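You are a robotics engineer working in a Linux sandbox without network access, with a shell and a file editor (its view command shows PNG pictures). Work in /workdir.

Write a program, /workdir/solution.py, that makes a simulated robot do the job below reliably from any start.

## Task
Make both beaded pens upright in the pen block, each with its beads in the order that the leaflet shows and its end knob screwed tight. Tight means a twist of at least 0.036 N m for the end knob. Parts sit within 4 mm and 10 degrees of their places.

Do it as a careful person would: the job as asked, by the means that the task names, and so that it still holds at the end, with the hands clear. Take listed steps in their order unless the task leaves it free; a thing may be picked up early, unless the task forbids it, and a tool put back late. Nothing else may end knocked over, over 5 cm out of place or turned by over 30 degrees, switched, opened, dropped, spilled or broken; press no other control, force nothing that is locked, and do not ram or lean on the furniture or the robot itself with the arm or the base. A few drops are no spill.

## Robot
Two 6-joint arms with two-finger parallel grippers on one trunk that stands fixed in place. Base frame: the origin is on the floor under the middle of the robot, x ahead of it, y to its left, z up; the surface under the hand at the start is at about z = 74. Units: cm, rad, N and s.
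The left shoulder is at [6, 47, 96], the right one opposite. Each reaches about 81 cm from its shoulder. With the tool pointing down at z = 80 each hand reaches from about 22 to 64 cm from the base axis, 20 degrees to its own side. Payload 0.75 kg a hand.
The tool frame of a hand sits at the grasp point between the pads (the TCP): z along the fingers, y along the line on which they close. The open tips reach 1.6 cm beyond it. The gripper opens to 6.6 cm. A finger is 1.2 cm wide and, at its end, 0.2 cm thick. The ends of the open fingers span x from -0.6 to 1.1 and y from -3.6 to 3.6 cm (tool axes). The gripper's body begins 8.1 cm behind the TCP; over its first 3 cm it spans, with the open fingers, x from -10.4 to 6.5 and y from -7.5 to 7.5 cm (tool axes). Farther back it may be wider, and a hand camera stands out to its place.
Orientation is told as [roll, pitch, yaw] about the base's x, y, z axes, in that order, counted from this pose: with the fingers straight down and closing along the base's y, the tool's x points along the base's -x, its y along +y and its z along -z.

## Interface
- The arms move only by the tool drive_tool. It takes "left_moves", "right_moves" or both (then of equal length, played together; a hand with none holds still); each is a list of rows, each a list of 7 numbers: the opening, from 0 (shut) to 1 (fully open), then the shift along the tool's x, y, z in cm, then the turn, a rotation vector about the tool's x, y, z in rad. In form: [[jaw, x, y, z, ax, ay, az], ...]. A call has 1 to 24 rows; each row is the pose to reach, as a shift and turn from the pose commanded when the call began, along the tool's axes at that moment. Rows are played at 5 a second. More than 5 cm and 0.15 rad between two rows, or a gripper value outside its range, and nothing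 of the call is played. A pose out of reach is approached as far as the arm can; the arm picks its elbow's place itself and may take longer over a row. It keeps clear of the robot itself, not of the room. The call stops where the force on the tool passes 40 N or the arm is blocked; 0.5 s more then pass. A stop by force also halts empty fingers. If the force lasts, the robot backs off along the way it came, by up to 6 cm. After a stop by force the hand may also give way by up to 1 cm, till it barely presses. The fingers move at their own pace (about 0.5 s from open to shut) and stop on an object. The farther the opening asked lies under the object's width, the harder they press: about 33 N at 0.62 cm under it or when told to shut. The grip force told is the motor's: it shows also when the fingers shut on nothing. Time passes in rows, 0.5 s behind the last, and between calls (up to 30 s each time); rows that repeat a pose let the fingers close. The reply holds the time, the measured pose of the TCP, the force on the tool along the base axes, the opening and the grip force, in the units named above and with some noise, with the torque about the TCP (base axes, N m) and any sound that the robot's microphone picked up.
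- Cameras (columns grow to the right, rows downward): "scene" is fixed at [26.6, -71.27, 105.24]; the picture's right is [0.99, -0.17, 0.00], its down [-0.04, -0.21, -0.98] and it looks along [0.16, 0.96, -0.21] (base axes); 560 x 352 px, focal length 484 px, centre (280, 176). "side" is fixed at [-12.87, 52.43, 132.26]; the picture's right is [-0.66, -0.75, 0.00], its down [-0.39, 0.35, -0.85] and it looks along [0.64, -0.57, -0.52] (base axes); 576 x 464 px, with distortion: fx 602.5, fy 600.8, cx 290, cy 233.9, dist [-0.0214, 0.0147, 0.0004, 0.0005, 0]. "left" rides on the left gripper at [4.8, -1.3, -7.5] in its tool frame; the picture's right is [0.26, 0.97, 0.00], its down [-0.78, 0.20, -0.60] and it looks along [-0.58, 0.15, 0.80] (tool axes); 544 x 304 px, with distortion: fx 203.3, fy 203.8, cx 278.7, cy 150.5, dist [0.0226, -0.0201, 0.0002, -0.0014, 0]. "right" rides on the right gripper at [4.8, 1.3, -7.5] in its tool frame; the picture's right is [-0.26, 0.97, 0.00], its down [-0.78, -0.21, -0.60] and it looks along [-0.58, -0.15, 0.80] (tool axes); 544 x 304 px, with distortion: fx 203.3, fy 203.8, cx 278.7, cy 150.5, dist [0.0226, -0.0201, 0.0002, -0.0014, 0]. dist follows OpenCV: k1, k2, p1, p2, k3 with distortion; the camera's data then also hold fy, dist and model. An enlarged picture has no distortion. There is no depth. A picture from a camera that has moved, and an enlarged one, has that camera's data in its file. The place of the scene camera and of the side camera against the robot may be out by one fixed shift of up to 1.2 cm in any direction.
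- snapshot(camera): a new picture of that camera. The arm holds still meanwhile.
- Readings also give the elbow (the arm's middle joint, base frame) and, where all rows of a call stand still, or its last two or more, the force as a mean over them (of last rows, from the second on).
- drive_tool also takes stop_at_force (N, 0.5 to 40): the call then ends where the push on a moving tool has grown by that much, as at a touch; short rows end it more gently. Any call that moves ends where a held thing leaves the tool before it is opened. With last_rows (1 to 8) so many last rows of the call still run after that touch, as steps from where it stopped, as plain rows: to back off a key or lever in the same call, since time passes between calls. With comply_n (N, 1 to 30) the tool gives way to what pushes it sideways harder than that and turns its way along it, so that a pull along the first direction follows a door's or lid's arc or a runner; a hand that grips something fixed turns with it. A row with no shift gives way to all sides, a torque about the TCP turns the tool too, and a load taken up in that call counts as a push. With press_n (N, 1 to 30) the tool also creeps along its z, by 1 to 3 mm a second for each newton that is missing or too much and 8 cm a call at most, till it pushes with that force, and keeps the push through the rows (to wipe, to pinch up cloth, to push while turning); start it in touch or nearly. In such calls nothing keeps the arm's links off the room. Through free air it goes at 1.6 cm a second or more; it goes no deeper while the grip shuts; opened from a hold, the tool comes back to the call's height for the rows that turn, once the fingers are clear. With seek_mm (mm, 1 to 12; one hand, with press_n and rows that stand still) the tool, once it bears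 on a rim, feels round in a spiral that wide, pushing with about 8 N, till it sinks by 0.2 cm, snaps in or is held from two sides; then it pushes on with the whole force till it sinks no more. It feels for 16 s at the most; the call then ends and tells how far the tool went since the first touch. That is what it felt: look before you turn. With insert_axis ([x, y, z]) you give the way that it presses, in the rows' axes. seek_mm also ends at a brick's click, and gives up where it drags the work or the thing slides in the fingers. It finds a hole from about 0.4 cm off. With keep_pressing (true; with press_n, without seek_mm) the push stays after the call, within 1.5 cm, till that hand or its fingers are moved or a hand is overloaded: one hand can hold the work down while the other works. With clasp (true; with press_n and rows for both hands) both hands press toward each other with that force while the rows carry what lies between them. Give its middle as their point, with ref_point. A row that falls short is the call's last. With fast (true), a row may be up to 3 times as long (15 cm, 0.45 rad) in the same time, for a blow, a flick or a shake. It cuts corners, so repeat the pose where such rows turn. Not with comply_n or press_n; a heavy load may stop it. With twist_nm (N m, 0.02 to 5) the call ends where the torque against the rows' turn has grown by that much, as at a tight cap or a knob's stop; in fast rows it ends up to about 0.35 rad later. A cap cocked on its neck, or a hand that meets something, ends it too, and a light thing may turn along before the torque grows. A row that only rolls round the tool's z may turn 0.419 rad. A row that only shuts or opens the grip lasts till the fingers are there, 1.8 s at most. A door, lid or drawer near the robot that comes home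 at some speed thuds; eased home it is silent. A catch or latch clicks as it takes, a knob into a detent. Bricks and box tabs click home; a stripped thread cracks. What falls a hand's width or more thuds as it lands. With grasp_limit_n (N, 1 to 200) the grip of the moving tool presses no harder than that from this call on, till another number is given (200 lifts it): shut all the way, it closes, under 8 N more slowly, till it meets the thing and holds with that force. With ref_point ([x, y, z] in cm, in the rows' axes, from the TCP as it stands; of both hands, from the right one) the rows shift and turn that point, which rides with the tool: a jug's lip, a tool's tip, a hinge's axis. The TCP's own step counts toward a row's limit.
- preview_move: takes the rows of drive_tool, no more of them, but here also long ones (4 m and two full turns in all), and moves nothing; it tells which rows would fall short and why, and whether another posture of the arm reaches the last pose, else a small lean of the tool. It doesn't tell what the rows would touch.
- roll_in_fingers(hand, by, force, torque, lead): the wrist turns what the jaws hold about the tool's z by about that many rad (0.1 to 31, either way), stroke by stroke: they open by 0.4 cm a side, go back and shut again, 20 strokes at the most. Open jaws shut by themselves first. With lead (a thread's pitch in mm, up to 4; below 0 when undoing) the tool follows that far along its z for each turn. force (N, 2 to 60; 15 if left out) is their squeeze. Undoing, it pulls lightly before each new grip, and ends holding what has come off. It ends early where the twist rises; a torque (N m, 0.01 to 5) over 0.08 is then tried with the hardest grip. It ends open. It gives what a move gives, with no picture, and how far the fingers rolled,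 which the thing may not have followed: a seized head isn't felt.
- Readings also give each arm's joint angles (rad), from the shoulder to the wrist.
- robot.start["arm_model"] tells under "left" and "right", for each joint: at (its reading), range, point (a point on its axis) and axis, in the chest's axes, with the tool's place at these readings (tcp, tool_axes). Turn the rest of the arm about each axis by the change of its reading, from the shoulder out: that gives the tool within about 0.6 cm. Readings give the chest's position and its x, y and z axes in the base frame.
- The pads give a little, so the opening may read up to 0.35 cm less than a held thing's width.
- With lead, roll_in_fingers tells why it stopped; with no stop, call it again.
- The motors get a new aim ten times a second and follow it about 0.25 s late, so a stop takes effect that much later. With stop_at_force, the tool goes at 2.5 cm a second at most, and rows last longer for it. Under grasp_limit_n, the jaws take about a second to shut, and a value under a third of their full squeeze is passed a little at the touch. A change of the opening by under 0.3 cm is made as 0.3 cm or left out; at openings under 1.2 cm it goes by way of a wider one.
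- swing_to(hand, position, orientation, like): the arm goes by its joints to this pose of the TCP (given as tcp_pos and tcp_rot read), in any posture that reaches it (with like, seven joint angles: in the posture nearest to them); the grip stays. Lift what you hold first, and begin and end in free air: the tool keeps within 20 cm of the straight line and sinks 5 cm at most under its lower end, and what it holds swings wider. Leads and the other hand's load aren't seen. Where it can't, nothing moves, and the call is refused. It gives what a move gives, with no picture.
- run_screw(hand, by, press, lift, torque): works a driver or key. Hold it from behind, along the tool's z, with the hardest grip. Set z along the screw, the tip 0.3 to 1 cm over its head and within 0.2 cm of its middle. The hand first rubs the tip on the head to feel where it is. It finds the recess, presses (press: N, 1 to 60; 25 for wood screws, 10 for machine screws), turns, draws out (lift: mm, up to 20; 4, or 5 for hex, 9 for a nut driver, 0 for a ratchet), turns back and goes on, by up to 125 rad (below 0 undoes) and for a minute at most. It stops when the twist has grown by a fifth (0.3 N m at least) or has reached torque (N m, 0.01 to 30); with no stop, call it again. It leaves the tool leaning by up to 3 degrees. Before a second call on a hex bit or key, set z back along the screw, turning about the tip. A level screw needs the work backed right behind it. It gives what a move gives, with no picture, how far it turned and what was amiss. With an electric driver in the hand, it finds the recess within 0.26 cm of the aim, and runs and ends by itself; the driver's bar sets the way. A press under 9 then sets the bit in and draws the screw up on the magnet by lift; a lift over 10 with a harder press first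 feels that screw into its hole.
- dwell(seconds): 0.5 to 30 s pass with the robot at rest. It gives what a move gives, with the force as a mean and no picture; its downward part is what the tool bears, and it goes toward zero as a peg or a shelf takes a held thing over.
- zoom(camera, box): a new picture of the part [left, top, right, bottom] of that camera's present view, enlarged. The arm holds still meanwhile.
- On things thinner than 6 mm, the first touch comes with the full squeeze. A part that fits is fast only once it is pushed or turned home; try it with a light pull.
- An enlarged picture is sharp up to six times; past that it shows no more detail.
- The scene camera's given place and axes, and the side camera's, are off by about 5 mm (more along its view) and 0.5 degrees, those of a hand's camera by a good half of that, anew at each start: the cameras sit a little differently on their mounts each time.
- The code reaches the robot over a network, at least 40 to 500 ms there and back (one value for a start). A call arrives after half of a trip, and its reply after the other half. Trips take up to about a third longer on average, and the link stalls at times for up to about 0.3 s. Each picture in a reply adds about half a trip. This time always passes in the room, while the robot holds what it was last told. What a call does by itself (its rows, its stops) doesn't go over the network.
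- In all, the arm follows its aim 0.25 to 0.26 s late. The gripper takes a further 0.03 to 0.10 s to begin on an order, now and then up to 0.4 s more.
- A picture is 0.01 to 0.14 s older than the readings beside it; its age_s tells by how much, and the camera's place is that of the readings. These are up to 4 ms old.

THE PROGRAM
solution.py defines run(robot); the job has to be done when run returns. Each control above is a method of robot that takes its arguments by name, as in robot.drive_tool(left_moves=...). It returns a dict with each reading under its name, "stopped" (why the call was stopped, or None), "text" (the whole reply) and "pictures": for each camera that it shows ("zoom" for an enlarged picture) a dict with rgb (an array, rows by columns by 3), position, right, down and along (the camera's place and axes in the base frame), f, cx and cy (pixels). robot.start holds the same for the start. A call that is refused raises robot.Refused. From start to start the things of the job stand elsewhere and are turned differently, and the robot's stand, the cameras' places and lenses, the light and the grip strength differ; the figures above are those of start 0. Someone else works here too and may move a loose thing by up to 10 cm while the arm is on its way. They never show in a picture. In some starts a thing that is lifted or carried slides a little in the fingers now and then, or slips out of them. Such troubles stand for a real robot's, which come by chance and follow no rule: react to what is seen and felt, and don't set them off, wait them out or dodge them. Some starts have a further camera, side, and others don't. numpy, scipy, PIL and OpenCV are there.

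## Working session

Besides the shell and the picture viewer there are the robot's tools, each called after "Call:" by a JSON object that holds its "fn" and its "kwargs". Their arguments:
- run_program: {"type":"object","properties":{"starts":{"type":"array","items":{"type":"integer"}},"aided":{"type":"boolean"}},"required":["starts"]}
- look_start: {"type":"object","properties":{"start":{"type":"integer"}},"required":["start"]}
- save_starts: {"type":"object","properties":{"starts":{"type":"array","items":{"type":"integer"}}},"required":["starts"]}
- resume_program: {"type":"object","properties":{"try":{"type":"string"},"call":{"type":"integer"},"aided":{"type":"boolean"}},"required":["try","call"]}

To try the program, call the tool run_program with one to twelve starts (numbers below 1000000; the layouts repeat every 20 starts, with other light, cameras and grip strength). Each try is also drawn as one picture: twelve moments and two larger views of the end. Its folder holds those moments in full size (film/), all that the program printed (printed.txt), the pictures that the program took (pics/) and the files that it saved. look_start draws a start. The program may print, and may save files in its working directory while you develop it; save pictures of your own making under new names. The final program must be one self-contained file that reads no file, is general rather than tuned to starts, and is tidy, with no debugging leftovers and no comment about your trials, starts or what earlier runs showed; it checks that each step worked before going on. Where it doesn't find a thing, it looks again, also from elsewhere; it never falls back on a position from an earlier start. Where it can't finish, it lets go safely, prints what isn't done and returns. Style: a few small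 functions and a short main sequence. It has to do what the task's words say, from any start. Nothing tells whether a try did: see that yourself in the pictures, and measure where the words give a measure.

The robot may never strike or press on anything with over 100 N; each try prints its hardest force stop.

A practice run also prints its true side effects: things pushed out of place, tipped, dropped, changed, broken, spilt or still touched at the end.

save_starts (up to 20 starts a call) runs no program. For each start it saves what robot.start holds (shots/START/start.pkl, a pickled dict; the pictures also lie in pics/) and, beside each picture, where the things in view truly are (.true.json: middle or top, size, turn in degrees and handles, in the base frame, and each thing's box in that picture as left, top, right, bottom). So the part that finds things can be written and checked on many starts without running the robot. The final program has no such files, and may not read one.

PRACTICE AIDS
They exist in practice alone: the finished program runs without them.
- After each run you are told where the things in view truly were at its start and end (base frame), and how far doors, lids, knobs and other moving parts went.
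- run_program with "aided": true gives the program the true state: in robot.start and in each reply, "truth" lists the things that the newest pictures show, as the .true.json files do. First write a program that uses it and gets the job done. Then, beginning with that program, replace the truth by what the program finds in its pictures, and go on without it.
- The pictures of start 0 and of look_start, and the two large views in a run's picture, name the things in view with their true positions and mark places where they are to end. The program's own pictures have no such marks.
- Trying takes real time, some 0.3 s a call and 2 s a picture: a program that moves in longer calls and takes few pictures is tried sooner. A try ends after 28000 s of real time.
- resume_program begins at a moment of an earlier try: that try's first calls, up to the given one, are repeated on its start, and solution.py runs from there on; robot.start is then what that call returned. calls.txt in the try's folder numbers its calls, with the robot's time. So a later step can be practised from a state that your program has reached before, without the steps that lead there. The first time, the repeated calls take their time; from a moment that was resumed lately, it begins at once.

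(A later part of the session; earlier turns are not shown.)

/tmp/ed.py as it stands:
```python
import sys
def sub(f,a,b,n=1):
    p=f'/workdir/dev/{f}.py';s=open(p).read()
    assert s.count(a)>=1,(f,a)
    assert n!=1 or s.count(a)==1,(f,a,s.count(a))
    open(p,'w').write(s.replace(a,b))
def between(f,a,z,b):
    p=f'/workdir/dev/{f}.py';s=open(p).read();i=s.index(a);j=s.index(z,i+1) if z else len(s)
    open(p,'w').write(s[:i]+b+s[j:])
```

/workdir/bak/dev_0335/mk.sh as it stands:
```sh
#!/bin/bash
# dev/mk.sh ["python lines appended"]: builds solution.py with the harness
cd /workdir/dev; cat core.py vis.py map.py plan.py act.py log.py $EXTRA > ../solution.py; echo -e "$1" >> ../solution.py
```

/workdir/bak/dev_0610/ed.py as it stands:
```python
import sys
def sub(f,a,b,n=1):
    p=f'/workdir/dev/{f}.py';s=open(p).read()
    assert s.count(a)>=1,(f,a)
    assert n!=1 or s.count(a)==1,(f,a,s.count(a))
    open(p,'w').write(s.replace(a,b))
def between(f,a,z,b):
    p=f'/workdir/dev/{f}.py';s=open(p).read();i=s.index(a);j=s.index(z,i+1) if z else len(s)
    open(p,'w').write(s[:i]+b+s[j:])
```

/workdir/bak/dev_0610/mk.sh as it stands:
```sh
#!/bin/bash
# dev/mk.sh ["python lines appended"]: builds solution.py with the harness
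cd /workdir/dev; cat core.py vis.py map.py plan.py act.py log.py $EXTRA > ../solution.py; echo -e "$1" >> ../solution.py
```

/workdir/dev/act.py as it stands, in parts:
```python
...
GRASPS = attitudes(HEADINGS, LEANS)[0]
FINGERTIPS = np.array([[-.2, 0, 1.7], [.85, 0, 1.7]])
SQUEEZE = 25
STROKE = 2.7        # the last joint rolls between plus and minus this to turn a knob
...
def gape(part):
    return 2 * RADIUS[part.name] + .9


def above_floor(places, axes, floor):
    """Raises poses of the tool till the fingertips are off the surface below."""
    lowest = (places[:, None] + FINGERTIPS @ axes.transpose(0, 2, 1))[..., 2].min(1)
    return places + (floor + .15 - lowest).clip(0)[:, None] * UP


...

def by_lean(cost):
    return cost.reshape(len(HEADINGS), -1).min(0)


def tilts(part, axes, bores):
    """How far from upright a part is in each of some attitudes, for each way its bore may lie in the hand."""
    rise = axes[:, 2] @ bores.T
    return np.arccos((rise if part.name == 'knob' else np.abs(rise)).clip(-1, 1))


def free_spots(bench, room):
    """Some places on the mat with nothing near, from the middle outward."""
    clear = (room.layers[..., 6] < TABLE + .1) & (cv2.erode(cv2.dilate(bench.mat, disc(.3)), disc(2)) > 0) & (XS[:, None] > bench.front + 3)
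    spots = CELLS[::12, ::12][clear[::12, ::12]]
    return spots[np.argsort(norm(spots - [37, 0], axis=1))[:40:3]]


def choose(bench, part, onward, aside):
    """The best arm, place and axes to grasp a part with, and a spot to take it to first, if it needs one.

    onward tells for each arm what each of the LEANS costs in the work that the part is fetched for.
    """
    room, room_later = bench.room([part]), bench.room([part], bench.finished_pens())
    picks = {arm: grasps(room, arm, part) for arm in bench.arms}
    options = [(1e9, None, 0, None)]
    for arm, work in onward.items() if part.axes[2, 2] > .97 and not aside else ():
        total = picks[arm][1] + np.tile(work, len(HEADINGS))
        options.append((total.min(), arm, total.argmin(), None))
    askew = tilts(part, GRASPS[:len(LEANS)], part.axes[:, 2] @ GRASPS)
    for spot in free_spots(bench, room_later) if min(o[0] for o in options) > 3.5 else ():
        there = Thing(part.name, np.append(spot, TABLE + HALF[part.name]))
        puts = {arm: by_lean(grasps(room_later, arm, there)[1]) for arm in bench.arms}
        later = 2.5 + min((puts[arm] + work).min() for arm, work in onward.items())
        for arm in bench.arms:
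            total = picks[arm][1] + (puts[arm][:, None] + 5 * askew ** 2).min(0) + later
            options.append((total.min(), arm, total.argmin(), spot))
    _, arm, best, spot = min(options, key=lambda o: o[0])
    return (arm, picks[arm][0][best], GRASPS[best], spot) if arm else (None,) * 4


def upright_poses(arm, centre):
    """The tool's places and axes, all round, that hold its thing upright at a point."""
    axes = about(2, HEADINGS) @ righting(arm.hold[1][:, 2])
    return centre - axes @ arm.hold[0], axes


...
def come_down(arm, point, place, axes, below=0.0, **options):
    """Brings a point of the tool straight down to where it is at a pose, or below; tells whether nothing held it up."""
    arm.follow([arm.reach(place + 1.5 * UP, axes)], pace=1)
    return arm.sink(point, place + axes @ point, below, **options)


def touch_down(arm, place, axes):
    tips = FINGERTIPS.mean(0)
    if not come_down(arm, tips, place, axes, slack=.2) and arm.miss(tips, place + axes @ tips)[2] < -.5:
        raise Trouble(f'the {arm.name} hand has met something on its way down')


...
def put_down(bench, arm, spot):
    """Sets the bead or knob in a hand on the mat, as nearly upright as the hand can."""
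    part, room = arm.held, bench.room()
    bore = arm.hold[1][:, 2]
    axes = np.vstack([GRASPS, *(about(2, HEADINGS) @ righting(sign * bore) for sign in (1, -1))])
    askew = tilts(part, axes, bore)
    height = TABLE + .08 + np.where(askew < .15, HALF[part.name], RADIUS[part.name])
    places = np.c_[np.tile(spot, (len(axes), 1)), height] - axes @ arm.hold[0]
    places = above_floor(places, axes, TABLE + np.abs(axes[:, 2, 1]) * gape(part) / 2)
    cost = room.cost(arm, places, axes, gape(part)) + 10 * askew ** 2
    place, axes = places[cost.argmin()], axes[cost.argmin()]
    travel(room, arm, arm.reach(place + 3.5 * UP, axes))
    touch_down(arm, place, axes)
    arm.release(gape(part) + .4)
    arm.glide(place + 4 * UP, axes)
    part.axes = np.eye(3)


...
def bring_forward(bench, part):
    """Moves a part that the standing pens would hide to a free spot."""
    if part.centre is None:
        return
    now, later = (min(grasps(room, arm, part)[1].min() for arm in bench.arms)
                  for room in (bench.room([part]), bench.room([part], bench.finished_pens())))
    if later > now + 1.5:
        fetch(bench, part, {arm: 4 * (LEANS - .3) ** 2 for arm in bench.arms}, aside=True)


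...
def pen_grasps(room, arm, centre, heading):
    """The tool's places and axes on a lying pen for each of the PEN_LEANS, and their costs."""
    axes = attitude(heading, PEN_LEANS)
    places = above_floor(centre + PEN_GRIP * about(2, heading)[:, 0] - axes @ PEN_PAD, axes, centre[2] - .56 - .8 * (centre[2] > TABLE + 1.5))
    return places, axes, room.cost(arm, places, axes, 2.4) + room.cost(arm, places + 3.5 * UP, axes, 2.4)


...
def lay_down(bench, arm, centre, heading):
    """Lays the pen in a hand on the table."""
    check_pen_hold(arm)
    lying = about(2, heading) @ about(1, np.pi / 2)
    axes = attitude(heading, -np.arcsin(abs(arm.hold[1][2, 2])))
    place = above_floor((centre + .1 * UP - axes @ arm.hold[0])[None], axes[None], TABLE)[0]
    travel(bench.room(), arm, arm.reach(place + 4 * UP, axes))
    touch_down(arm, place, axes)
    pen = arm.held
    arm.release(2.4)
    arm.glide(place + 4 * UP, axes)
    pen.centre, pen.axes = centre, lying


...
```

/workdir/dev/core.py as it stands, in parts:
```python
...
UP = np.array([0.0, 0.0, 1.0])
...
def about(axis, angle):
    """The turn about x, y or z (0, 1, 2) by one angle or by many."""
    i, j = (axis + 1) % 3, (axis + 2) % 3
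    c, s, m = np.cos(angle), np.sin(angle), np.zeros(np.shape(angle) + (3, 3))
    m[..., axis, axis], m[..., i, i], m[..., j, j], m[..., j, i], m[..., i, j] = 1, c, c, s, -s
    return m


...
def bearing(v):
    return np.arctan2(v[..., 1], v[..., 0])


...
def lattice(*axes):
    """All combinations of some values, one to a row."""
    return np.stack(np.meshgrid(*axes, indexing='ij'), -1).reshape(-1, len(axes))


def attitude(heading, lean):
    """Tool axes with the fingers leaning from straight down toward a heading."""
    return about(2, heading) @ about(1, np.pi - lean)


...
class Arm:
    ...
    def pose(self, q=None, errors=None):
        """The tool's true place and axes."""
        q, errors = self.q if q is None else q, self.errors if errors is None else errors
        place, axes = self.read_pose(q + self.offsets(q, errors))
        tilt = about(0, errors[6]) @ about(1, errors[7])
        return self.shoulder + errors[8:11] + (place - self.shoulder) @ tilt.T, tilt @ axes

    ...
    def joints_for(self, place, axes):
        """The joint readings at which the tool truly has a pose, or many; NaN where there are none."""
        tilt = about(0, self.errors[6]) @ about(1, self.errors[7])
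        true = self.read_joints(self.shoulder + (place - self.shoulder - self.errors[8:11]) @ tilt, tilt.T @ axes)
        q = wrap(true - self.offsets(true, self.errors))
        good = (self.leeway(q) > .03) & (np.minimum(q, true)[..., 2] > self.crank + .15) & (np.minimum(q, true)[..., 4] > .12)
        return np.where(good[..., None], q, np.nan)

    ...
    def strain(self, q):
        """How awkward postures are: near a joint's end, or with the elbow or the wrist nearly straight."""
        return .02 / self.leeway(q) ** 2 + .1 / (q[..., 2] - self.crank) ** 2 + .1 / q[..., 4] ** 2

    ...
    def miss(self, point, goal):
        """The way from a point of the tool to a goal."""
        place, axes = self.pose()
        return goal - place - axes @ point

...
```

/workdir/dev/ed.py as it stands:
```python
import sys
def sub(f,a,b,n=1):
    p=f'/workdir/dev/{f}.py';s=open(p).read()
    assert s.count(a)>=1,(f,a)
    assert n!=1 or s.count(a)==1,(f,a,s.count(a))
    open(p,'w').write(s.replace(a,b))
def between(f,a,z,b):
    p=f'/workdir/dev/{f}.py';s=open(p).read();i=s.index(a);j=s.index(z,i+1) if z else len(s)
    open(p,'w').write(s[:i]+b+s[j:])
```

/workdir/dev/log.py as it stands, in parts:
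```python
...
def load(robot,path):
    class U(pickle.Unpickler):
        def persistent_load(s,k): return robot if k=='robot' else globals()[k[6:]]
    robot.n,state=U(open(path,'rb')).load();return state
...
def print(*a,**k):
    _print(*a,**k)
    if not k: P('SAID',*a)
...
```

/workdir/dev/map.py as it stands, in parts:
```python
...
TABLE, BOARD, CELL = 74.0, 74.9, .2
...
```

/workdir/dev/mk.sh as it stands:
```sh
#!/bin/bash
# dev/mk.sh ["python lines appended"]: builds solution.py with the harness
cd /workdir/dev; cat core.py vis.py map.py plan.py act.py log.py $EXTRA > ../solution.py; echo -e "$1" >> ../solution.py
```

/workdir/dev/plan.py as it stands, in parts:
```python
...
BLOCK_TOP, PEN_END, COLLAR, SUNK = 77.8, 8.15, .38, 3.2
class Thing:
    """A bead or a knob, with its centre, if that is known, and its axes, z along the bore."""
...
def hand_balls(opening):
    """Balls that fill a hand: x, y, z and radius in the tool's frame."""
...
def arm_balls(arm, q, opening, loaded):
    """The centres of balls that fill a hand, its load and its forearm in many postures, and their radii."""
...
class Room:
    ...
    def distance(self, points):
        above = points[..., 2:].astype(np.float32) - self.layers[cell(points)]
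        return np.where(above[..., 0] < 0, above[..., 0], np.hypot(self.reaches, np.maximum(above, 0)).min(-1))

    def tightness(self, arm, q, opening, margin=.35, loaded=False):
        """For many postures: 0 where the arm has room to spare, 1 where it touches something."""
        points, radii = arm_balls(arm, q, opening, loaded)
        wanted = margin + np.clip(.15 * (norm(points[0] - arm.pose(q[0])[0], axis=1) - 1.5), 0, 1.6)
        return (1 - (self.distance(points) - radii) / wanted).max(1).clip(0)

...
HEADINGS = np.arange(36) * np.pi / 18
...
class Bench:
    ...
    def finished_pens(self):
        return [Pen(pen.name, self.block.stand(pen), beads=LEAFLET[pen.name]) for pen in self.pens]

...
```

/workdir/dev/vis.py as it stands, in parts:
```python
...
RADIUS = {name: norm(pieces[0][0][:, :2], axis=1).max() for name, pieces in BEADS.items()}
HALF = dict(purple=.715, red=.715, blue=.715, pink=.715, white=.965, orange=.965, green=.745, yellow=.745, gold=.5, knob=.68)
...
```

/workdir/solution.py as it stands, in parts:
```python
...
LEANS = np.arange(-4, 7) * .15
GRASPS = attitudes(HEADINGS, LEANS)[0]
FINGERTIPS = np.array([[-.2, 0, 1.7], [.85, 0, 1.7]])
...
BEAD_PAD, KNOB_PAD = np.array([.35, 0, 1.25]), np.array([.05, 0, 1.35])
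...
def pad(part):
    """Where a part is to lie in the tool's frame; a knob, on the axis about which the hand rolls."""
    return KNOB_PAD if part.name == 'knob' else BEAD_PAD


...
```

View /workdir/v/t.jpg

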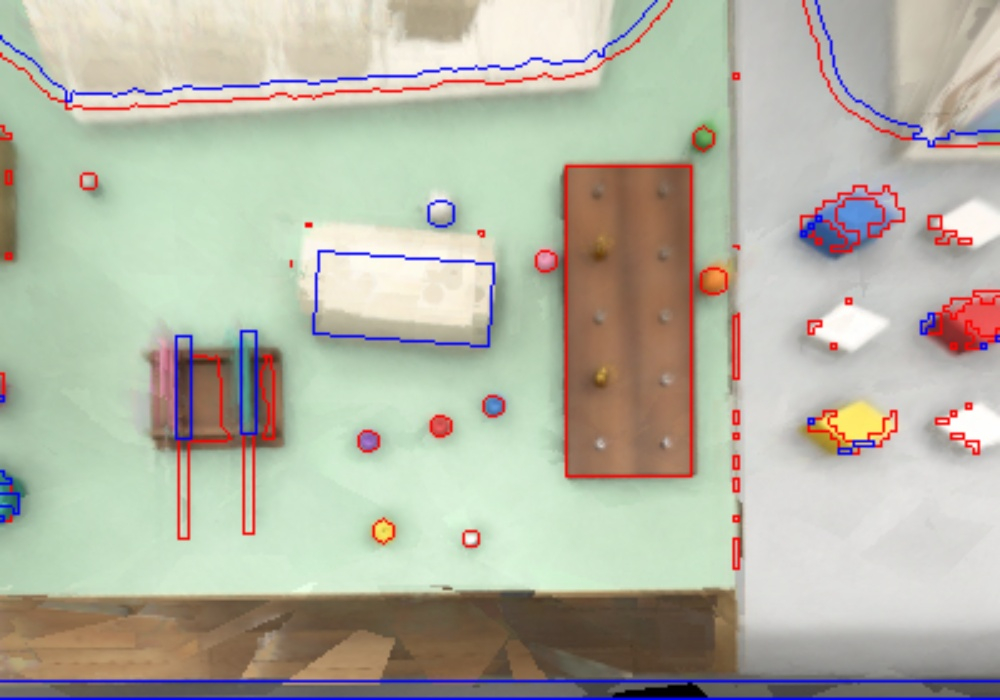

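```bash
cd /workdir; cat > dev/_v.py <<'EOF'
from k import *
s=16
B=pickle.load(open(f'/tmp/bench{s}.pkl','rb'))
p=[p for p in B.loose if p.name=='white'][0];p.centre[2]=74.97;print(p.centre,B.block.centre,B.block.axes[:,0])
room=B.room([p])
H,Ln,Sp=lattice(np.arange(72)*np.pi/36,np.arange(.2,1.0,.05),np.arange(-6,7)*.2).T
A=attitude(H,Ln)@about(2,Sp)
for a in B.arms:
  for op in (3.0,2.6):
    pl=above_floor(p.centre-A@BEAD_PAD,A,74+np.abs(A[:,2,1])*op/2);q=a.joints_for(pl,A);ok=np.isfinite(q[:,0])
    pts,r=arm_balls(a,q[ok],op,False);d=room.distance(pts)-r;t=room.tightness(a,q[ok],op)
    for sel,name in ((Sp[ok]==0,'nospin'),(Sp[ok]<9,'spin')):
      for i in np.flatnonzero(sel)[np.argsort(t[sel])[:3]]: print(a.name,op,name,'h %.2f lean %.2f spin %.1f'%(H[ok][i],Ln[ok][i],Sp[ok][i]),'tight %.2f'%t[i],'clear %.2f'%d[i].min(),hand_balls(op)[min(d[i].argmin(),len(hand_balls(op))-1)],'strain %.1f'%a.strain(q[ok][i]),'up %.2f'%(pl[ok][i]+A[ok][i]@BEAD_PAD-p.centre)[2])
EOF
dev/py dev/_v.py
```

```text
[54.8   0.6  74.97] [48.   3.6 77.8] [0.08 1.   0.  ]
left 3.0 nospin h 4.80 lean 0.65 spin 0.0 tight 1.36 clear -0.28 [ 1.68 -2.39 -3.22  0.89] strain 17.8 up 0.00
left 3.0 nospin h 4.80 lean 0.70 spin 0.0 tight 1.38 clear -0.33 [ 1.93 -2.58 -4.42  1.08] strain 7.7 up 0.00
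left 3.0 nospin h 4.97 lean 0.55 spin 0.0 tight 1.42 clear -0.32 [ 1.68 -2.39 -3.22  0.89] strain 5.3 up 0.00
left 3.0 spin h 5.15 lean 0.45 spin -0.8 tight 0.10 clear 0.43 [0.73 1.62 1.58 0.02] strain 15.9 up 0.20
left 3.0 spin h 5.06 lean 0.50 spin -0.8 tight 0.11 clear 0.43 [0.73 1.62 1.58 0.02] strain 6.3 up 0.26
left 3.0 spin h 4.97 lean 0.55 spin -0.8 tight 0.12 clear 0.43 [0.73 1.62 1.58 0.02] strain 5.2 up 0.31
left 2.6 nospin h 5.15 lean 0.45 spin 0.0 tight 1.17 clear -0.11 [ 1.56 -2.1  -2.62  0.8 ] strain 17.4 up 0.00
left 2.6 nospin h 5.06 lean 0.50 spin 0.0 tight 1.25 clear -0.17 [ 1.68 -2.19 -3.22  0.89] strain 6.5 up 0.00
left 2.6 nospin h 4.97 lean 0.55 spin 0.0 tight 1.29 clear -0.20 [ 1.56 -2.1  -2.62  0.8 ] strain 5.3 up 0.00
left 2.6 spin h 5.15 lean 0.45 spin -0.8 tight 0.07 clear 0.43 [0.73 1.43 1.58 0.02] strain 16.9 up 0.14
left 2.6 spin h 5.06 lean 0.50 spin -0.8 tight 0.07 clear 0.43 [0.73 1.43 1.58 0.02] strain 6.6 up 0.19
left 2.6 spin h 4.97 lean 0.55 spin -0.8 tight 0.08 clear 0.43 [0.73 1.43 1.58 0.02] strain 5.5 up 0.23
right 3.0 nospin h 1.48 lean 0.90 spin 0.0 tight 0.93 clear 0.06 [ 1.06  2.58 -4.42  1.08] strain 13.6 up 0.00
right 3.0 nospin h 1.48 lean 0.85 spin 0.0 tight 0.98 clear 0.02 [ 1.93  2.58 -4.42  1.08] strain 15.5 up 0.00
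right 3.0 nospin h 1.48 lean 0.95 spin 0.0 tight 1.01 clear -0.02 [ 4.8  1.3 -8.5  2. ] strain 14.6 up 0.00
right 3.0 spin h 1.05 lean 0.50 spin 0.8 tight 0.11 clear 0.43 [ 0.73 -1.62  1.58  0.02] strain 9.1 up 0.26
right 3.0 spin h 0.96 lean 0.50 spin 0.8 tight 0.11 clear 0.43 [ 0.73 -1.62  1.58  0.02] strain 5.2 up 0.26
right 3.0 spin h 1.22 lean 0.55 spin 0.8 tight 0.12 clear 0.43 [ 0.73 -1.62  1.58  0.02] strain 11.9 up 0.31
right 2.6 nospin h 1.48 lean 0.85 spin 0.0 tight 0.87 clear 0.11 [ 1.8   2.29 -3.82  0.99] strain 15.5 up 0.00
right 2.6 nospin h 1.40 lean 0.75 spin 0.0 tight 0.89 clear 0.10 [ 1.93  2.38 -4.42  1.08] strain 4.7 up 0.00
right 2.6 nospin h 1.48 lean 0.90 spin 0.0 tight 0.93 clear 0.06 [ 1.06  2.38 -4.42  1.08] strain 13.6 up 0.00
right 2.6 spin h 1.05 lean 0.50 spin 0.8 tight 0.07 clear 0.43 [ 0.73 -1.43  1.58  0.02] strain 9.6 up 0.19
right 2.6 spin h 1.22 lean 0.55 spin 0.8 tight 0.08 clear 0.43 [ 0.73 -1.43  1.58  0.02] strain 12.7 up 0.23
right 2.6 spin h 1.13 lean 0.55 spin 0.8 tight 0.08 clear 0.43 [ 0.73 -1.43  1.58  0.02] strain 4.6 up 0.23
```

```bash
cd /workdir; cat > dev/_e.py <<'EOF'
from ed import *
sub('act',"FINGERTIPS = np.array([[-.2, 0, 1.7], [.85, 0, 1.7]])\n","ALL_GRASPS = np.vstack([GRASPS @ about(2, spin) for spin in (0, -.45, .45, -.8, .8)])\nFINGERTIP = np.array([.32, 0, 1.7])\n")
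between('act',"def above_floor(","def by_lean(",'''def above_floor(places, axes, floor, opening):
    """Raises poses of the tool till the open fingertips are off the surface below."""
    lowest = places[:, 2] + axes[:, 2] @ FINGERTIP - np.abs(axes[:, 2, :2]) @ [.52, opening / 2]
    return places + (floor + .15 - lowest).clip(0)[:, None] * UP


def grasps(room, arm, part, axes):
    """The tool's places on a loose part in some attitudes, and their costs."""
    floor = part.centre[2] - (HALF if part.axes[2, 2] > .97 else RADIUS)[part.name]
    floor = BLOCK_TOP if floor > BLOCK_TOP - .5 else min(floor, BOARD + .1)
    wanted, closing = part.centre - axes @ pad(part), axes[:, :, 1] @ part.axes
    places = above_floor(wanted, axes, floor, gape(part))
    cost = room.cost(arm, places, axes, gape(part)) + .3 * room.cost(arm, places + 3.5 * UP, axes, gape(part))
    if part.name in ('green', 'yellow'):
        cost += 1.5 * np.cos(3 * bearing(closing)) ** 2
    return places, cost + 3 * closing[:, 2] ** 2 + np.abs(axes[:, 2, 1]) * (5 + 30 * (places - wanted)[:, 2])


''')
between('act',"    room, room_later = bench.room([part])","def upright_poses(",'''    room, room_later = bench.room([part]), bench.room([part], bench.finished_pens())
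    picks = {arm: grasps(room, arm, part, ALL_GRASPS) for arm in bench.arms}
    options = [(1e9, None, 0, None)]
    for arm, work in onward.items() if part.axes[2, 2] > .97 and not aside else ():
        total = picks[arm][1][:len(GRASPS)] + np.tile(work, len(HEADINGS))
        options.append((total.min(), arm, total.argmin(), None))
    askew = tilts(part, GRASPS[:len(LEANS)], part.axes[:, 2] @ ALL_GRASPS)
    for spot in free_spots(bench, room_later) if min(o[0] for o in options) > 3.5 else ():
        there = Thing(part.name, np.append(spot, TABLE + HALF[part.name]))
        puts = {arm: by_lean(grasps(room_later, arm, there, GRASPS)[1]) for arm in bench.arms}
        later = 2.5 + min((puts[arm] + work).min() for arm, work in onward.items())
        for arm in bench.arms:
            total = picks[arm][1] + (puts[arm][:, None] + 5 * askew ** 2).min(0) + later
            options.append((total.min(), arm, total.argmin(), spot))
    _, arm, best, spot = min(options, key=lambda o: o[0])
    return (arm, picks[arm][0][best], ALL_GRASPS[best], spot) if arm else (None,) * 4


''')
sub('act','''    tips = FINGERTIPS.mean(0)
    if not come_down(arm, tips, place, axes, slack=.2) and arm.miss(tips, place + axes @ tips)[2] < -.5:''',
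'''    if not come_down(arm, FINGERTIP, place, axes, slack=.2) and arm.pose()[0][2] > place[2] + .5:''')
sub('act',"places = above_floor(places, axes, TABLE + np.abs(axes[:, 2, 1]) * gape(part) / 2)","places = above_floor(places, axes, TABLE, gape(part))")
sub('act',"min(grasps(room, arm, part)[1].min() for arm in bench.arms)","min(grasps(room, arm, part, ALL_GRASPS)[1].min() for arm in bench.arms)")
sub('act',"centre[2] - .56 - .8 * (centre[2] > TABLE + 1.5))","centre[2] - .56 - .8 * (centre[2] > TABLE + 1.9), 2.6)")
sub('act',"axes[None], TABLE)[0]","axes[None], TABLE, 2.4)[0]")
EOF
dev/py dev/_e.py; (timeout 560 dev/py dev/dry.py 1 3 4 6 7 8 10 11 > /tmp/b1.txt 2>&1 &) ; timeout 560 dev/py dev/dry.py 16 12 14 17 19 2 5 9; cat /tmp/b1.txt
```

```text
16 l:whi put(l) l:tea l:pin l:pur l:yel r:gol r:blu l:whi r:ora r:gre r:gol l:red r:pin [hold l [36. -8. 84.]] r:kno [hold r [40.  8. 84.]] l:kno [665, 112, 3357] 23
12 r:yel put(r) l:tea l:pin r:pur r:yel r:gol r:blu r:whi r:ora r:gre r:gol r:red r:pin [hold l [40. -8. 84.]] r:kno [hold r [36.  4. 84.]] l:kno [675, 116, 3514] 26
14 l:pin l:tea r:pur r:yel r:gol r:blu r:whi put(r) r:whi l:ora r:gre r:gol r:red r:pin [hold r [36.  8. 88.]] l:kno [hold r ] l:kno put(l) l:kno [664, 109, 3330] 26
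17 l:whi put(l) l:pin l:tea l:pur l:yel r:gol r:blu l:whi r:ora r:gre r:gol r:red r:pin [hold r ] l:kno [hold r ] l:kno put(l) l:kno [640, 104, 3249] 26
19 l:pin l:tea r:pur r:yel r:gol r:blu r:whi r:ora r:gre r:gol r:red r:pin [hold l [36. -8. 88.]] r:kno [hold r [40.  8. 84.]] l:kno [645, 110, 3298] 24
2 l:tea l:pin r:pur put(r) l:pur r:yel r:gol r:blu r:whi put(r) l:whi r:ora r:gre put(r) l:gre r:gol l:red r:pin [hold l [40. -8. 84.]] r:kno [hold r [36.  8. 84.]] l:kno put(l) l:kno [738, 118, 3779] 34
5 l:tea l:pin r:pur r:yel r:gol r:blu r:whi r:ora r:gre r:gol r:red r:pin [hold l ] r:kno put(r) r:kno [hold l ] r:kno [615, 102, 3083] 25
9 l:tea l:pin r:pur r:yel r:gol r:blu r:whi r:ora r:gre r:gol r:red r:pin [hold r [40.  8. 84.]] l:kno put(l) l:kno [hold r [40.  8. 84.]] l:kno [665, 112, 3303] 26
1 l:tea l:pin r:pur put(r) l:pur r:yel r:gol r:blu r:whi put(r) l:whi r:ora r:gre r:gol r:red r:pin [hold l [40. -8. 84.]] r:kno [hold r [36.  4. 84.]] l:kno [689, 114, 3530] 26
3 l:tea l:pin l:pur r:yel put(r) l:yel r:gol put(r) l:gol l:blu l:whi r:ora put(r) l:ora l:gre l:gol l:red l:pin [hold l [32. -4. 84.]] l:kno put(l) r:kno [hold l [32. -4. 84.]] l:kno put(l) r:kno [753, 120, 3829] 34
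4 l:tea l:pin r:pur put(r) l:pur r:yel r:gol l:blu l:whi r:ora put(r) l:ora r:gre r:gol r:red r:pin [hold l [36. -8. 84.]] r:kno [hold l [36. -8. 84.]] l:kno put(l) r:kno [708, 116, 3582] 30
6 l:tea LAY r:tea l:pin r:pur r:yel r:gol r:blu r:whi r:ora r:gre r:gol r:red put(r) r:red r:pin [hold r [40.  8. 84.]] l:kno [hold r [36.  8. 88.]] l:kno put(l) l:kno [714, 117, 3590] 26
7 l:pin put(l) l:tea l:pin r:pur r:yel put(r) r:yel r:gol l:blu l:whi r:ora r:gre put(r) l:gre r:gol r:red l:pin [hold l [36. -8. 88.]] l:kno put(l) r:kno [hold r [36.  8. 88.]] l:kno [733, 118, 3651] 27
8 r:tea l:pin r:pur r:yel r:gol r:blu r:whi r:ora r:gre r:gol r:red r:pin [hold l ] l:kno put(l) r:kno [hold l ] r:kno [621, 102, 3265] 25
10 l:tea l:pin l:pur r:yel r:gol l:blu l:whi r:ora l:gre r:gol r:red put(r) l:red r:pin [hold l [40. -8. 84.]] r:kno put(r) r:kno [hold l [40. -8. 84.]] l:kno put(l) r:kno [724, 120, 3683] 33
```

```bash
cd /workdir; dev/mk.sh 'ABORT[0]=4'; dev/py -c "import solution"
```

```text
(no output)
```

Call:
{"fn": "run_program", "kwargs": {"starts": [21,23,26,27,36,30]}}

```text
start 21: the program ran to its end; ended at 117 s after 51 calls; force stops 0; side effects: none; picture: runs/044_start21/film.png
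truly, at the start (base frame, cm): pen block middle [49.6, -1.6, 75.9], turned -84.0 degrees; round bead middle [41.9, -14.0, 74.8], turned 128.0 degrees; spacer bead middle [40.9, -17.4, 75.8], turned -90.0 degrees; large bead middle [62.0, -18.5, 75.0], turned -34.0 degrees; faceted bead middle [58.2, -4.6, 74.7], turned 36.0 degrees; round bead middle [28.5, -23.0, 74.7], turned -114.0 degrees; pen blank middle [42.1, 21.0, 76.2], turned -84.0 degrees; faceted bead middle [57.6, -8.7, 74.7], turned -86.0 degrees; round bead middle [35.5, -23.1, 76.0], turned 95.0 degrees; large bead middle [38.1, -7.5, 75.0], turned -3.0 degrees; spacer bead middle [50.9, -17.4, 75.8], turned -90.0 degrees; round bead middle [63.7, -25.9, 74.7], turned -79.0 degrees; pen blank middle [42.7, 15.5, 76.2], turned -84.0 degrees; end knob middle [30.8, -10.9, 74.7], turned -61.0 degrees; end knob middle [35.3, -1.7, 74.7], turned 40.0 degrees; bead board middle [45.9, -20.0, 74.9], turned -90.0 degrees
truly, at the end (base frame, cm): pen block middle [49.6, -1.6, 75.9], turned -84.0 degrees; round bead middle [41.9, -14.0, 74.8], turned 128.0 degrees; spacer bead middle [40.9, -17.4, 75.8], turned -90.0 degrees; large bead middle [62.0, -18.5, 75.0], turned -34.0 degrees; faceted bead middle [58.2, -4.6, 74.7], turned 36.0 degrees; round bead middle [28.5, -23.0, 74.7], turned -114.0 degrees; pen blank middle [42.1, 21.0, 76.2], turned -84.0 degrees; faceted bead middle [57.6, -8.7, 74.7], turned -86.0 degrees; round bead middle [35.5, -23.1, 76.0], turned 95.0 degrees; large bead middle [38.1, -7.5, 75.0], turned -3.0 degrees; spacer bead middle [50.9, -17.4, 75.8], turned -90.0 degrees; round bead middle [63.7, -25.9, 74.7], turned -79.0 degrees; pen blank middle [42.7, 15.5, 76.2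], turned -84.0 degrees; end knob middle [30.8, -10.9, 74.7], turned -61.0 degrees; end knob middle [35.3, -1.7, 74.7], turned 40.0 degrees; spacer ring middle [32.4, 31.5, 75.0], turned -90.0 degrees
^^^^^^^^^^^^^^^^^^^^^^^^^^^^^^^^^^^^^^^^^^^^^^^^^^^^^^^^^^^^^^^^^^^^^^^^^^^^^^^^^^^^^^^^^^^^^^^^^^^^^^^^^^^^^^^^^^^^^
  File "solution.py", line 1897, in <genexpr>
    hook('look_around',lambda r,b:r and P('  stock',b.block.centre,*(f'{t.name} {t.centre if t.centre is None else t.centre.round(0)}'+' standing'*getattr(t,'standing',0) for t in b.pens+b.loose)))
                                                                                                                                       ~~~~~~~~~~~^~~~~~~~~~~~~~~~~~~~~~~~
TypeError: can't multiply sequence by non-int of type 'numpy.bool'

start 23: the program ran to its end; ended at 106 s after 51 calls; force stops 0; side effects: none; picture: runs/044_start23/film.png
truly, at the start (base frame, cm): pen block middle [55.8, 15.2, 75.9], turned -89.0 degrees; round bead middle [31.7, -6.4, 74.7], turned -152.0 degrees; spacer bead middle [40.9, -12.4, 75.8], turned -90.0 degrees; large bead middle [35.5, -5.0, 75.0], turned 174.0 degrees; faceted bead middle [31.2, -15.0, 74.7], turned 178.0 degrees; round bead middle [52.1, -2.1, 74.7], turned 12.0 degrees; pen blank middle [37.9, 23.8, 76.2], turned -101.0 degrees; faceted bead middle [60.6, -7.6, 74.7], turned 85.0 degrees; round bead middle [54.3, 3.1, 74.7], turned 118.0 degrees; large bead middle [44.4, -23.7, 75.0], turned -170.0 degrees; spacer bead middle [50.9, -12.4, 75.8], turned -90.0 degrees; round bead middle [48.5, 3.0, 74.7], turned 118.0 degrees; pen blank middle [36.8, 18.3, 76.2], turned -101.0 degrees; end knob middle [45.5, 9.5, 74.7],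 turned -99.0 degrees; end knob middle [39.5, 11.6, 74.7], turned -43.0 degrees; bead board middle [45.9, -15.0, 74.9], turned -90.0 degrees
truly, at the end (base frame, cm): pen block middle [55.8, 15.2, 75.9], turned -89.0 degrees; round bead middle [31.7, -6.4, 74.7], turned -152.0 degrees; spacer bead middle [40.9, -12.4, 75.8], turned -90.0 degrees; large bead middle [35.5, -5.0, 75.0], turned 174.0 degrees; faceted bead middle [31.2, -15.0, 74.7], turned 178.0 degrees; round bead middle [52.1, -2.1, 74.7], turned 12.0 degrees; pen blank middle [37.9, 23.8, 76.2], turned -101.0 degrees; faceted bead middle [60.6, -7.6, 74.7], turned 85.0 degrees; round bead middle [54.3, 3.1, 74.7], turned 118.0 degrees; large bead middle [44.4, -23.7, 75.0], turned -170.0 degrees; spacer bead middle [50.9, -12.4, 75.8], turned -90.0 degrees; round bead middle [48.5, 3.0, 74.7], turned 118.0 degrees; pen blank middle [36.8, 18.3, 76.2], turned -101.0 degrees; end knob middle [45.5, 9.5, 74.7], turned -99.0 degrees; end knob middle [39.5, 11.6, 74.7], turned -43.0 degrees; spacer ring middle [32.4, 36.5, 75.0], turned -90.0 degrees
^^^^^^^^^^^^^^^^^^^^^^^^^^^^^^^^^^^^^^^^^^^^^^^^^^^^^^^^^^^^^^^^^^^^^^^^^^^^^^^^^^^^^^^^^^^^^^^^^^^^^^^^^^^^^^^^^^^^^
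  File "solution.py", line 1897, in <genexpr>
    hook('look_around',lambda r,b:r and P('  stock',b.block.centre,*(f'{t.name} {t.centre if t.centre is None else t.centre.round(0)}'+' standing'*getattr(t,'standing',0) for t in b.pens+b.loose)))
                                                                                                                                       ~~~~~~~~~~~^~~~~~~~~~~~~~~~~~~~~~~~
TypeError: can't multiply sequence by non-int of type 'numpy.bool'

start 26: the program ran to its end; ended at 106 s after 51 calls; force stops 0; side effects: none; picture: runs/044_start26/film.png
truly, at the start (base frame, cm): pen block middle [58.5, -5.0, 75.9], turned -85.0 degrees; round bead middle [40.4, -12.4, 74.7], turned -130.0 degrees; spacer bead middle [38.8, -22.1, 75.8], turned -89.0 degrees; large bead middle [45.5, -14.9, 75.0], turned 1.0 degrees; faceted bead middle [47.7, -4.7, 74.7], turned 26.0 degrees; round bead middle [52.1, -30.7, 74.8], turned 174.0 degrees; pen blank middle [53.9, 15.4, 76.2], turned -95.0 degrees; faceted bead middle [37.4, -32.3, 74.7], turned -162.0 degrees; round bead middle [49.0, -12.0, 74.7], turned -18.0 degrees; large bead middle [39.5, -4.6, 75.0], turned -32.0 degrees; spacer bead middle [48.8, -22.0, 75.8], turned -89.0 degrees; round bead middle [53.6, -26.9, 76.1], turned -94.0 degrees; pen blank middle [53.4, 9.8, 76.2], turned -95.0 degrees; end knob middle [36.1, 4.9, 74.7], turned 135.0 degrees; end knob middle [43.8, -1.4, 74.7], turned -147.0 degrees; spindle knob middle [40.9, 26.5, 75.1], turned -90.0 degrees
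truly, at the end (base frame, cm): pen block middle [58.5, -5.0, 75.9], turned -85.0 degrees; round bead middle [40.4, -12.4, 74.7], turned -130.0 degrees; spacer bead middle [38.8, -22.1, 75.8], turned -89.0 degrees; large bead middle [45.5, -14.9, 75.0], turned 1.0 degrees; faceted bead middle [47.7, -4.7, 74.7], turned 26.0 degrees; round bead middle [52.1, -30.7, 74.8], turned 174.0 degrees; pen blank middle [53.9, 15.4, 76.2], turned -95.0 degrees; faceted bead middle [37.4, -32.3, 74.7], turned -162.0 degrees; round bead middle [49.0, -12.0, 74.7], turned -18.0 degrees; large bead middle [39.5, -4.6, 75.0], turned -32.0 degrees; spacer bead middle [48.8, -22.0, 75.8], turned -89.0 degrees; round bead middle [53.6, -26.9, 76.1], turned -94.0 degrees; pen blank middle [53.4, 9.8, 76.2], turned -95.0 degrees; end knob middle [36.1, 4.9, 74.7], turned 135.0 degrees; end knob middle [43.8, -1.4, 74.7], turned -147.0 degrees; spacer ring middle [32.4, 26.5, 75.0], turned -90.0 degrees
^^^^^^^^^^^^^^^^^^^^^^^^^^^^^^^^^^^^^^^^^^^^^^^^^^^^^^^^^^^^^^^^^^^^^^^^^^^^^^^^^^^^^^^^^^^^^^^^^^^^^^^^^^^^^^^^^^^^^
  File "solution.py", line 1897, in <genexpr>
    hook('look_around',lambda r,b:r and P('  stock',b.block.centre,*(f'{t.name} {t.centre if t.centre is None else t.centre.round(0)}'+' standing'*getattr(t,'standing',0) for t in b.pens+b.loose)))
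                                                                                                                                       ~~~~~~~~~~~^~~~~~~~~~~~~~~~~~~~~~~~
TypeError: can't multiply sequence by non-int of type 'numpy.bool'

start 27: the program ran to its end; ended at 121 s after 51 calls; force stops 0; side effects: none; picture: runs/044_start27/film.png
truly, at the start (base frame, cm): pen block middle [52.8, 2.7, 75.9], turned 87.0 degrees; round bead middle [40.4, -21.9, 74.7], turned 124.0 degrees; spacer bead middle [41.6, -10.2, 75.8], turned -90.0 degrees; large bead middle [37.3, -1.0, 75.0], turned 116.0 degrees; faceted bead middle [60.3, -7.6, 74.7], turned -64.0 degrees; round bead middle [52.0, -15.8, 76.0], turned -50.0 degrees; pen blank middle [50.6, 26.1, 76.2], turned -86.0 degrees; faceted bead middle [47.3, -9.2, 75.8], turned 19.0 degrees; round bead middle [45.1, 11.6, 74.7], turned -155.0 degrees; large bead middle [60.3, -21.2, 75.0], turned -38.0 degrees; spacer bead middle [51.6, -10.2, 75.8], turned -90.0 degrees; round bead middle [61.8, 3.6, 74.7], turned -167.0 degrees; pen blank middle [51.1, 20.5, 76.2], turned -86.0 degrees; end knob middle [29.1, 10.7, 74.7], turned -19.0 degrees; end knob middle [41.5, 8.9, 74.7], turned 138.0 degrees; spindle knob middle [40.9, 36.5, 75.1], turned -90.0 degrees
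truly, at the end (base frame, cm): pen block middle [52.8, 2.7, 75.9], turned 87.0 degrees; round bead middle [40.4, -21.9, 74.7], turned 124.0 degrees; spacer bead middle [41.6, -10.2, 75.8], turned -90.0 degrees; large bead middle [37.3, -1.0, 75.0], turned 116.0 degrees; faceted bead middle [60.3, -7.6, 74.7], turned -64.0 degrees; round bead middle [52.0, -15.8, 76.0], turned -50.0 degrees; pen blank middle [50.6, 26.1, 76.2], turned -86.0 degrees; faceted bead middle [47.3, -9.2, 75.8], turned 19.0 degrees; round bead middle [45.1, 11.6, 74.7], turned -155.0 degrees; large bead middle [60.3, -21.2, 75.0], turned -38.0 degrees; spacer bead middle [51.6, -10.2, 75.8], turned -90.0 degrees; round bead middle [61.8, 3.6, 74.7], turned -167.0 degrees; pen blank middle [51.1, 20.5, 76.2], turned -86.0 degrees; end knob middle [29.1, 10.7, 74.7], turned -19.0 degrees; end knob middle [41.5, 8.9, 74.7], turned 138.0 degrees; spacer ring middle [32.4, 36.5, 75.0], turned -90.0 degrees
^^^^^^^^^^^^^^^^^^^^^^^^^^^^^^^^^^^^^^^^^^^^^^^^^^^^^^^^^^^^^^^^^^^^^^^^^^^^^^^^^^^^^^^^^^^^^^^^^^^^^^^^^^^^^^^^^^^^^
  File "solution.py", line 1897, in <genexpr>
    hook('look_around',lambda r,b:r and P('  stock',b.block.centre,*(f'{t.name} {t.centre if t.centre is None else t.centre.round(0)}'+' standing'*getattr(t,'standing',0) for t in b.pens+b.loose)))
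                                                                                                                                       ~~~~~~~~~~~^~~~~~~~~~~~~~~~~~~~~~~~
TypeError: can't multiply sequence by non-int of type 'numpy.bool'

start 36: the program ran to its end; ended at 110 s after 51 calls; force stops 0; side effects: none; picture: runs/044_start36/film.png
truly, at the start (base frame, cm): pen block middle [47.7, 3.2, 75.9], turned -96.0 degrees; round bead middle [36.5, 6.0, 74.7], turned -169.0 degrees; spacer bead middle [40.9, -12.4, 75.8], turned -90.0 degrees; large bead middle [54.8, 0.1, 75.0], turned 120.0 degrees; faceted bead middle [60.4, -21.1, 74.7], turned 120.0 degrees; round bead middle [37.6, 0.3, 74.7], turned 1.0 degrees; pen blank middle [37.0, 21.1, 76.2], turned -89.0 degrees; faceted bead middle [29.2, 4.9, 74.7], turned 19.0 degrees; round bead middle [39.2, -4.1, 74.7], turned 34.0 degrees; large bead middle [48.9, -21.6, 75.0], turned 27.0 degrees; spacer bead middle [50.9, -12.4, 75.8], turned -90.0 degrees; round bead middle [50.8, -8.3, 74.7], turned -140.0 degrees; pen blank middle [37.0, 15.5, 76.2], turned -89.0 degrees; end knob middle [57.4, 28.2, 74.7], turned -8.0 degrees; end knob middle [28.5, -2.0, 74.7], turned -167.0 degrees; pen rest middle [40.1, 18.3, 75.0], turned -89.0 degrees
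truly, at the end (base frame, cm): pen block middle [47.7, 3.2, 75.9], turned -96.0 degrees; round bead middle [36.5, 6.0, 74.7], turned -169.0 degrees; spacer bead middle [40.9, -12.4, 75.8], turned -90.0 degrees; large bead middle [54.8, 0.1, 75.0], turned 120.0 degrees; faceted bead middle [60.4, -21.1, 74.7], turned 120.0 degrees; round bead middle [37.6, 0.3, 74.7], turned 1.0 degrees; pen blank middle [37.0, 21.1, 76.2], turned -89.0 degrees; faceted bead middle [29.2, 4.9, 74.7], turned 19.0 degrees; round bead middle [39.2, -4.1, 74.7], turned 34.0 degrees; large bead middle [48.9, -21.6, 75.0], turned 27.0 degrees; spacer bead middle [50.9, -12.4, 75.8], turned -90.0 degrees; round bead middle [50.8, -8.3, 74.7], turned -140.0 degrees; pen blank middle [37.0, 15.5, 76.2], turned -89.0 degrees; end knob middle [57.4, 28.2, 74.7], turned -8.0 degrees; end knob middle [28.5, -2.0, 74.7], turned -167.0 degrees; spacer ring middle [32.4, 36.5, 75.0], turned -90.0 degrees
^^^^^^^^^^^^^^^^^^^^^^^^^^^^^^^^^^^^^^^^^^^^^^^^^^^^^^^^^^^^^^^^^^^^^^^^^^^^^^^^^^^^^^^^^^^^^^^^^^^^^^^^^^^^^^^^^^^^^
  File "solution.py", line 1897, in <genexpr>
    hook('look_around',lambda r,b:r and P('  stock',b.block.centre,*(f'{t.name} {t.centre if t.centre is None else t.centre.round(0)}'+' standing'*getattr(t,'standing',0) for t in b.pens+b.loose)))
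                                                                                                                                       ~~~~~~~~~~~^~~~~~~~~~~~~~~~~~~~~~~~
TypeError: can't multiply sequence by non-int of type 'numpy.bool'

start 30: the program ran to its end; ended at 110 s after 51 calls; force stops 0; side effects: none; picture: runs/044_start30/film.png
truly, at the start (base frame, cm): pen block middle [55.2, 5.1, 75.9], turned 90.0 degrees; round bead middle [33.9, 1.6, 74.7], turned -176.0 degrees; spacer bead middle [40.9, -12.4, 75.8], turned -90.0 degrees; large bead middle [28.2, -13.4, 75.0], turned 104.0 degrees; faceted bead middle [47.1, -7.6, 74.7], turned 163.0 degrees; round bead middle [31.8, -20.2, 74.7], turned -21.0 degrees; pen blank middle [43.8, 25.3, 76.2], turned -89.0 degrees; faceted bead middle [60.8, -8.5, 74.7], turned 11.0 degrees; round bead middle [33.2, -6.4, 74.7], turned 35.0 degrees; large bead middle [56.8, -18.7, 75.9], turned -75.0 degrees; spacer bead middle [50.9, -12.4, 75.8], turned -90.0 degrees; round bead middle [37.8, -22.4, 74.7], turned -95.0 degrees; pen blank middle [44.0, 19.7, 76.2], turned -89.0 degrees; end knob middle [43.0, 7.1, 74.7], turned -157.0 degrees; end knob middle [48.4, -0.3, 74.7], turned 37.0 degrees; pen rest middle [47.0, 22.5, 75.0], turned -89.0 degrees
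truly, at the end (base frame, cm): pen block middle [55.2, 5.1, 75.9], turned 90.0 degrees; round bead middle [33.9, 1.6, 74.7], turned -176.0 degrees; spacer bead middle [40.9, -12.4, 75.8], turned -90.0 degrees; large bead middle [28.2, -13.4, 75.0], turned 104.0 degrees; faceted bead middle [47.1, -7.6, 74.7], turned 163.0 degrees; round bead middle [31.8, -20.2, 74.7], turned -21.0 degrees; pen blank middle [43.8, 25.3, 76.2], turned -89.0 degrees; faceted bead middle [60.8, -8.5, 74.7], turned 11.0 degrees; round bead middle [33.2, -6.4, 74.7], turned 35.0 degrees; large bead middle [56.8, -18.7, 75.9], turned -75.0 degrees; spacer bead middle [50.9, -12.4, 75.8], turned -90.0 degrees; round bead middle [37.8, -22.4, 74.7], turned -95.0 degrees; pen blank middle [44.0, 19.7, 76.2], turned -89.0 degrees; end knob middle [43.0, 7.1, 74.7], turned -157.0 degrees; end knob middle [48.4, -0.3, 74.7], turned 37.0 degrees; spacer ring middle [32.4, 36.5, 75.0], turned -90.0 degrees
^^^^^^^^^^^^^^^^^^^^^^^^^^^^^^^^^^^^^^^^^^^^^^^^^^^^^^^^^^^^^^^^^^^^^^^^^^^^^^^^^^^^^^^^^^^^^^^^^^^^^^^^^^^^^^^^^^^^^
  File "solution.py", line 1897, in <genexpr>
    hook('look_around',lambda r,b:r and P('  stock',b.block.centre,*(f'{t.name} {t.centre if t.centre is None else t.centre.round(0)}'+' standing'*getattr(t,'standing',0) for t in b.pens+b.loose)))
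                                                                                                                                       ~~~~~~~~~~~^~~~~~~~~~~~~~~~~~~~~~~~
TypeError: can't multiply sequence by non-int of type 'numpy.bool'
```

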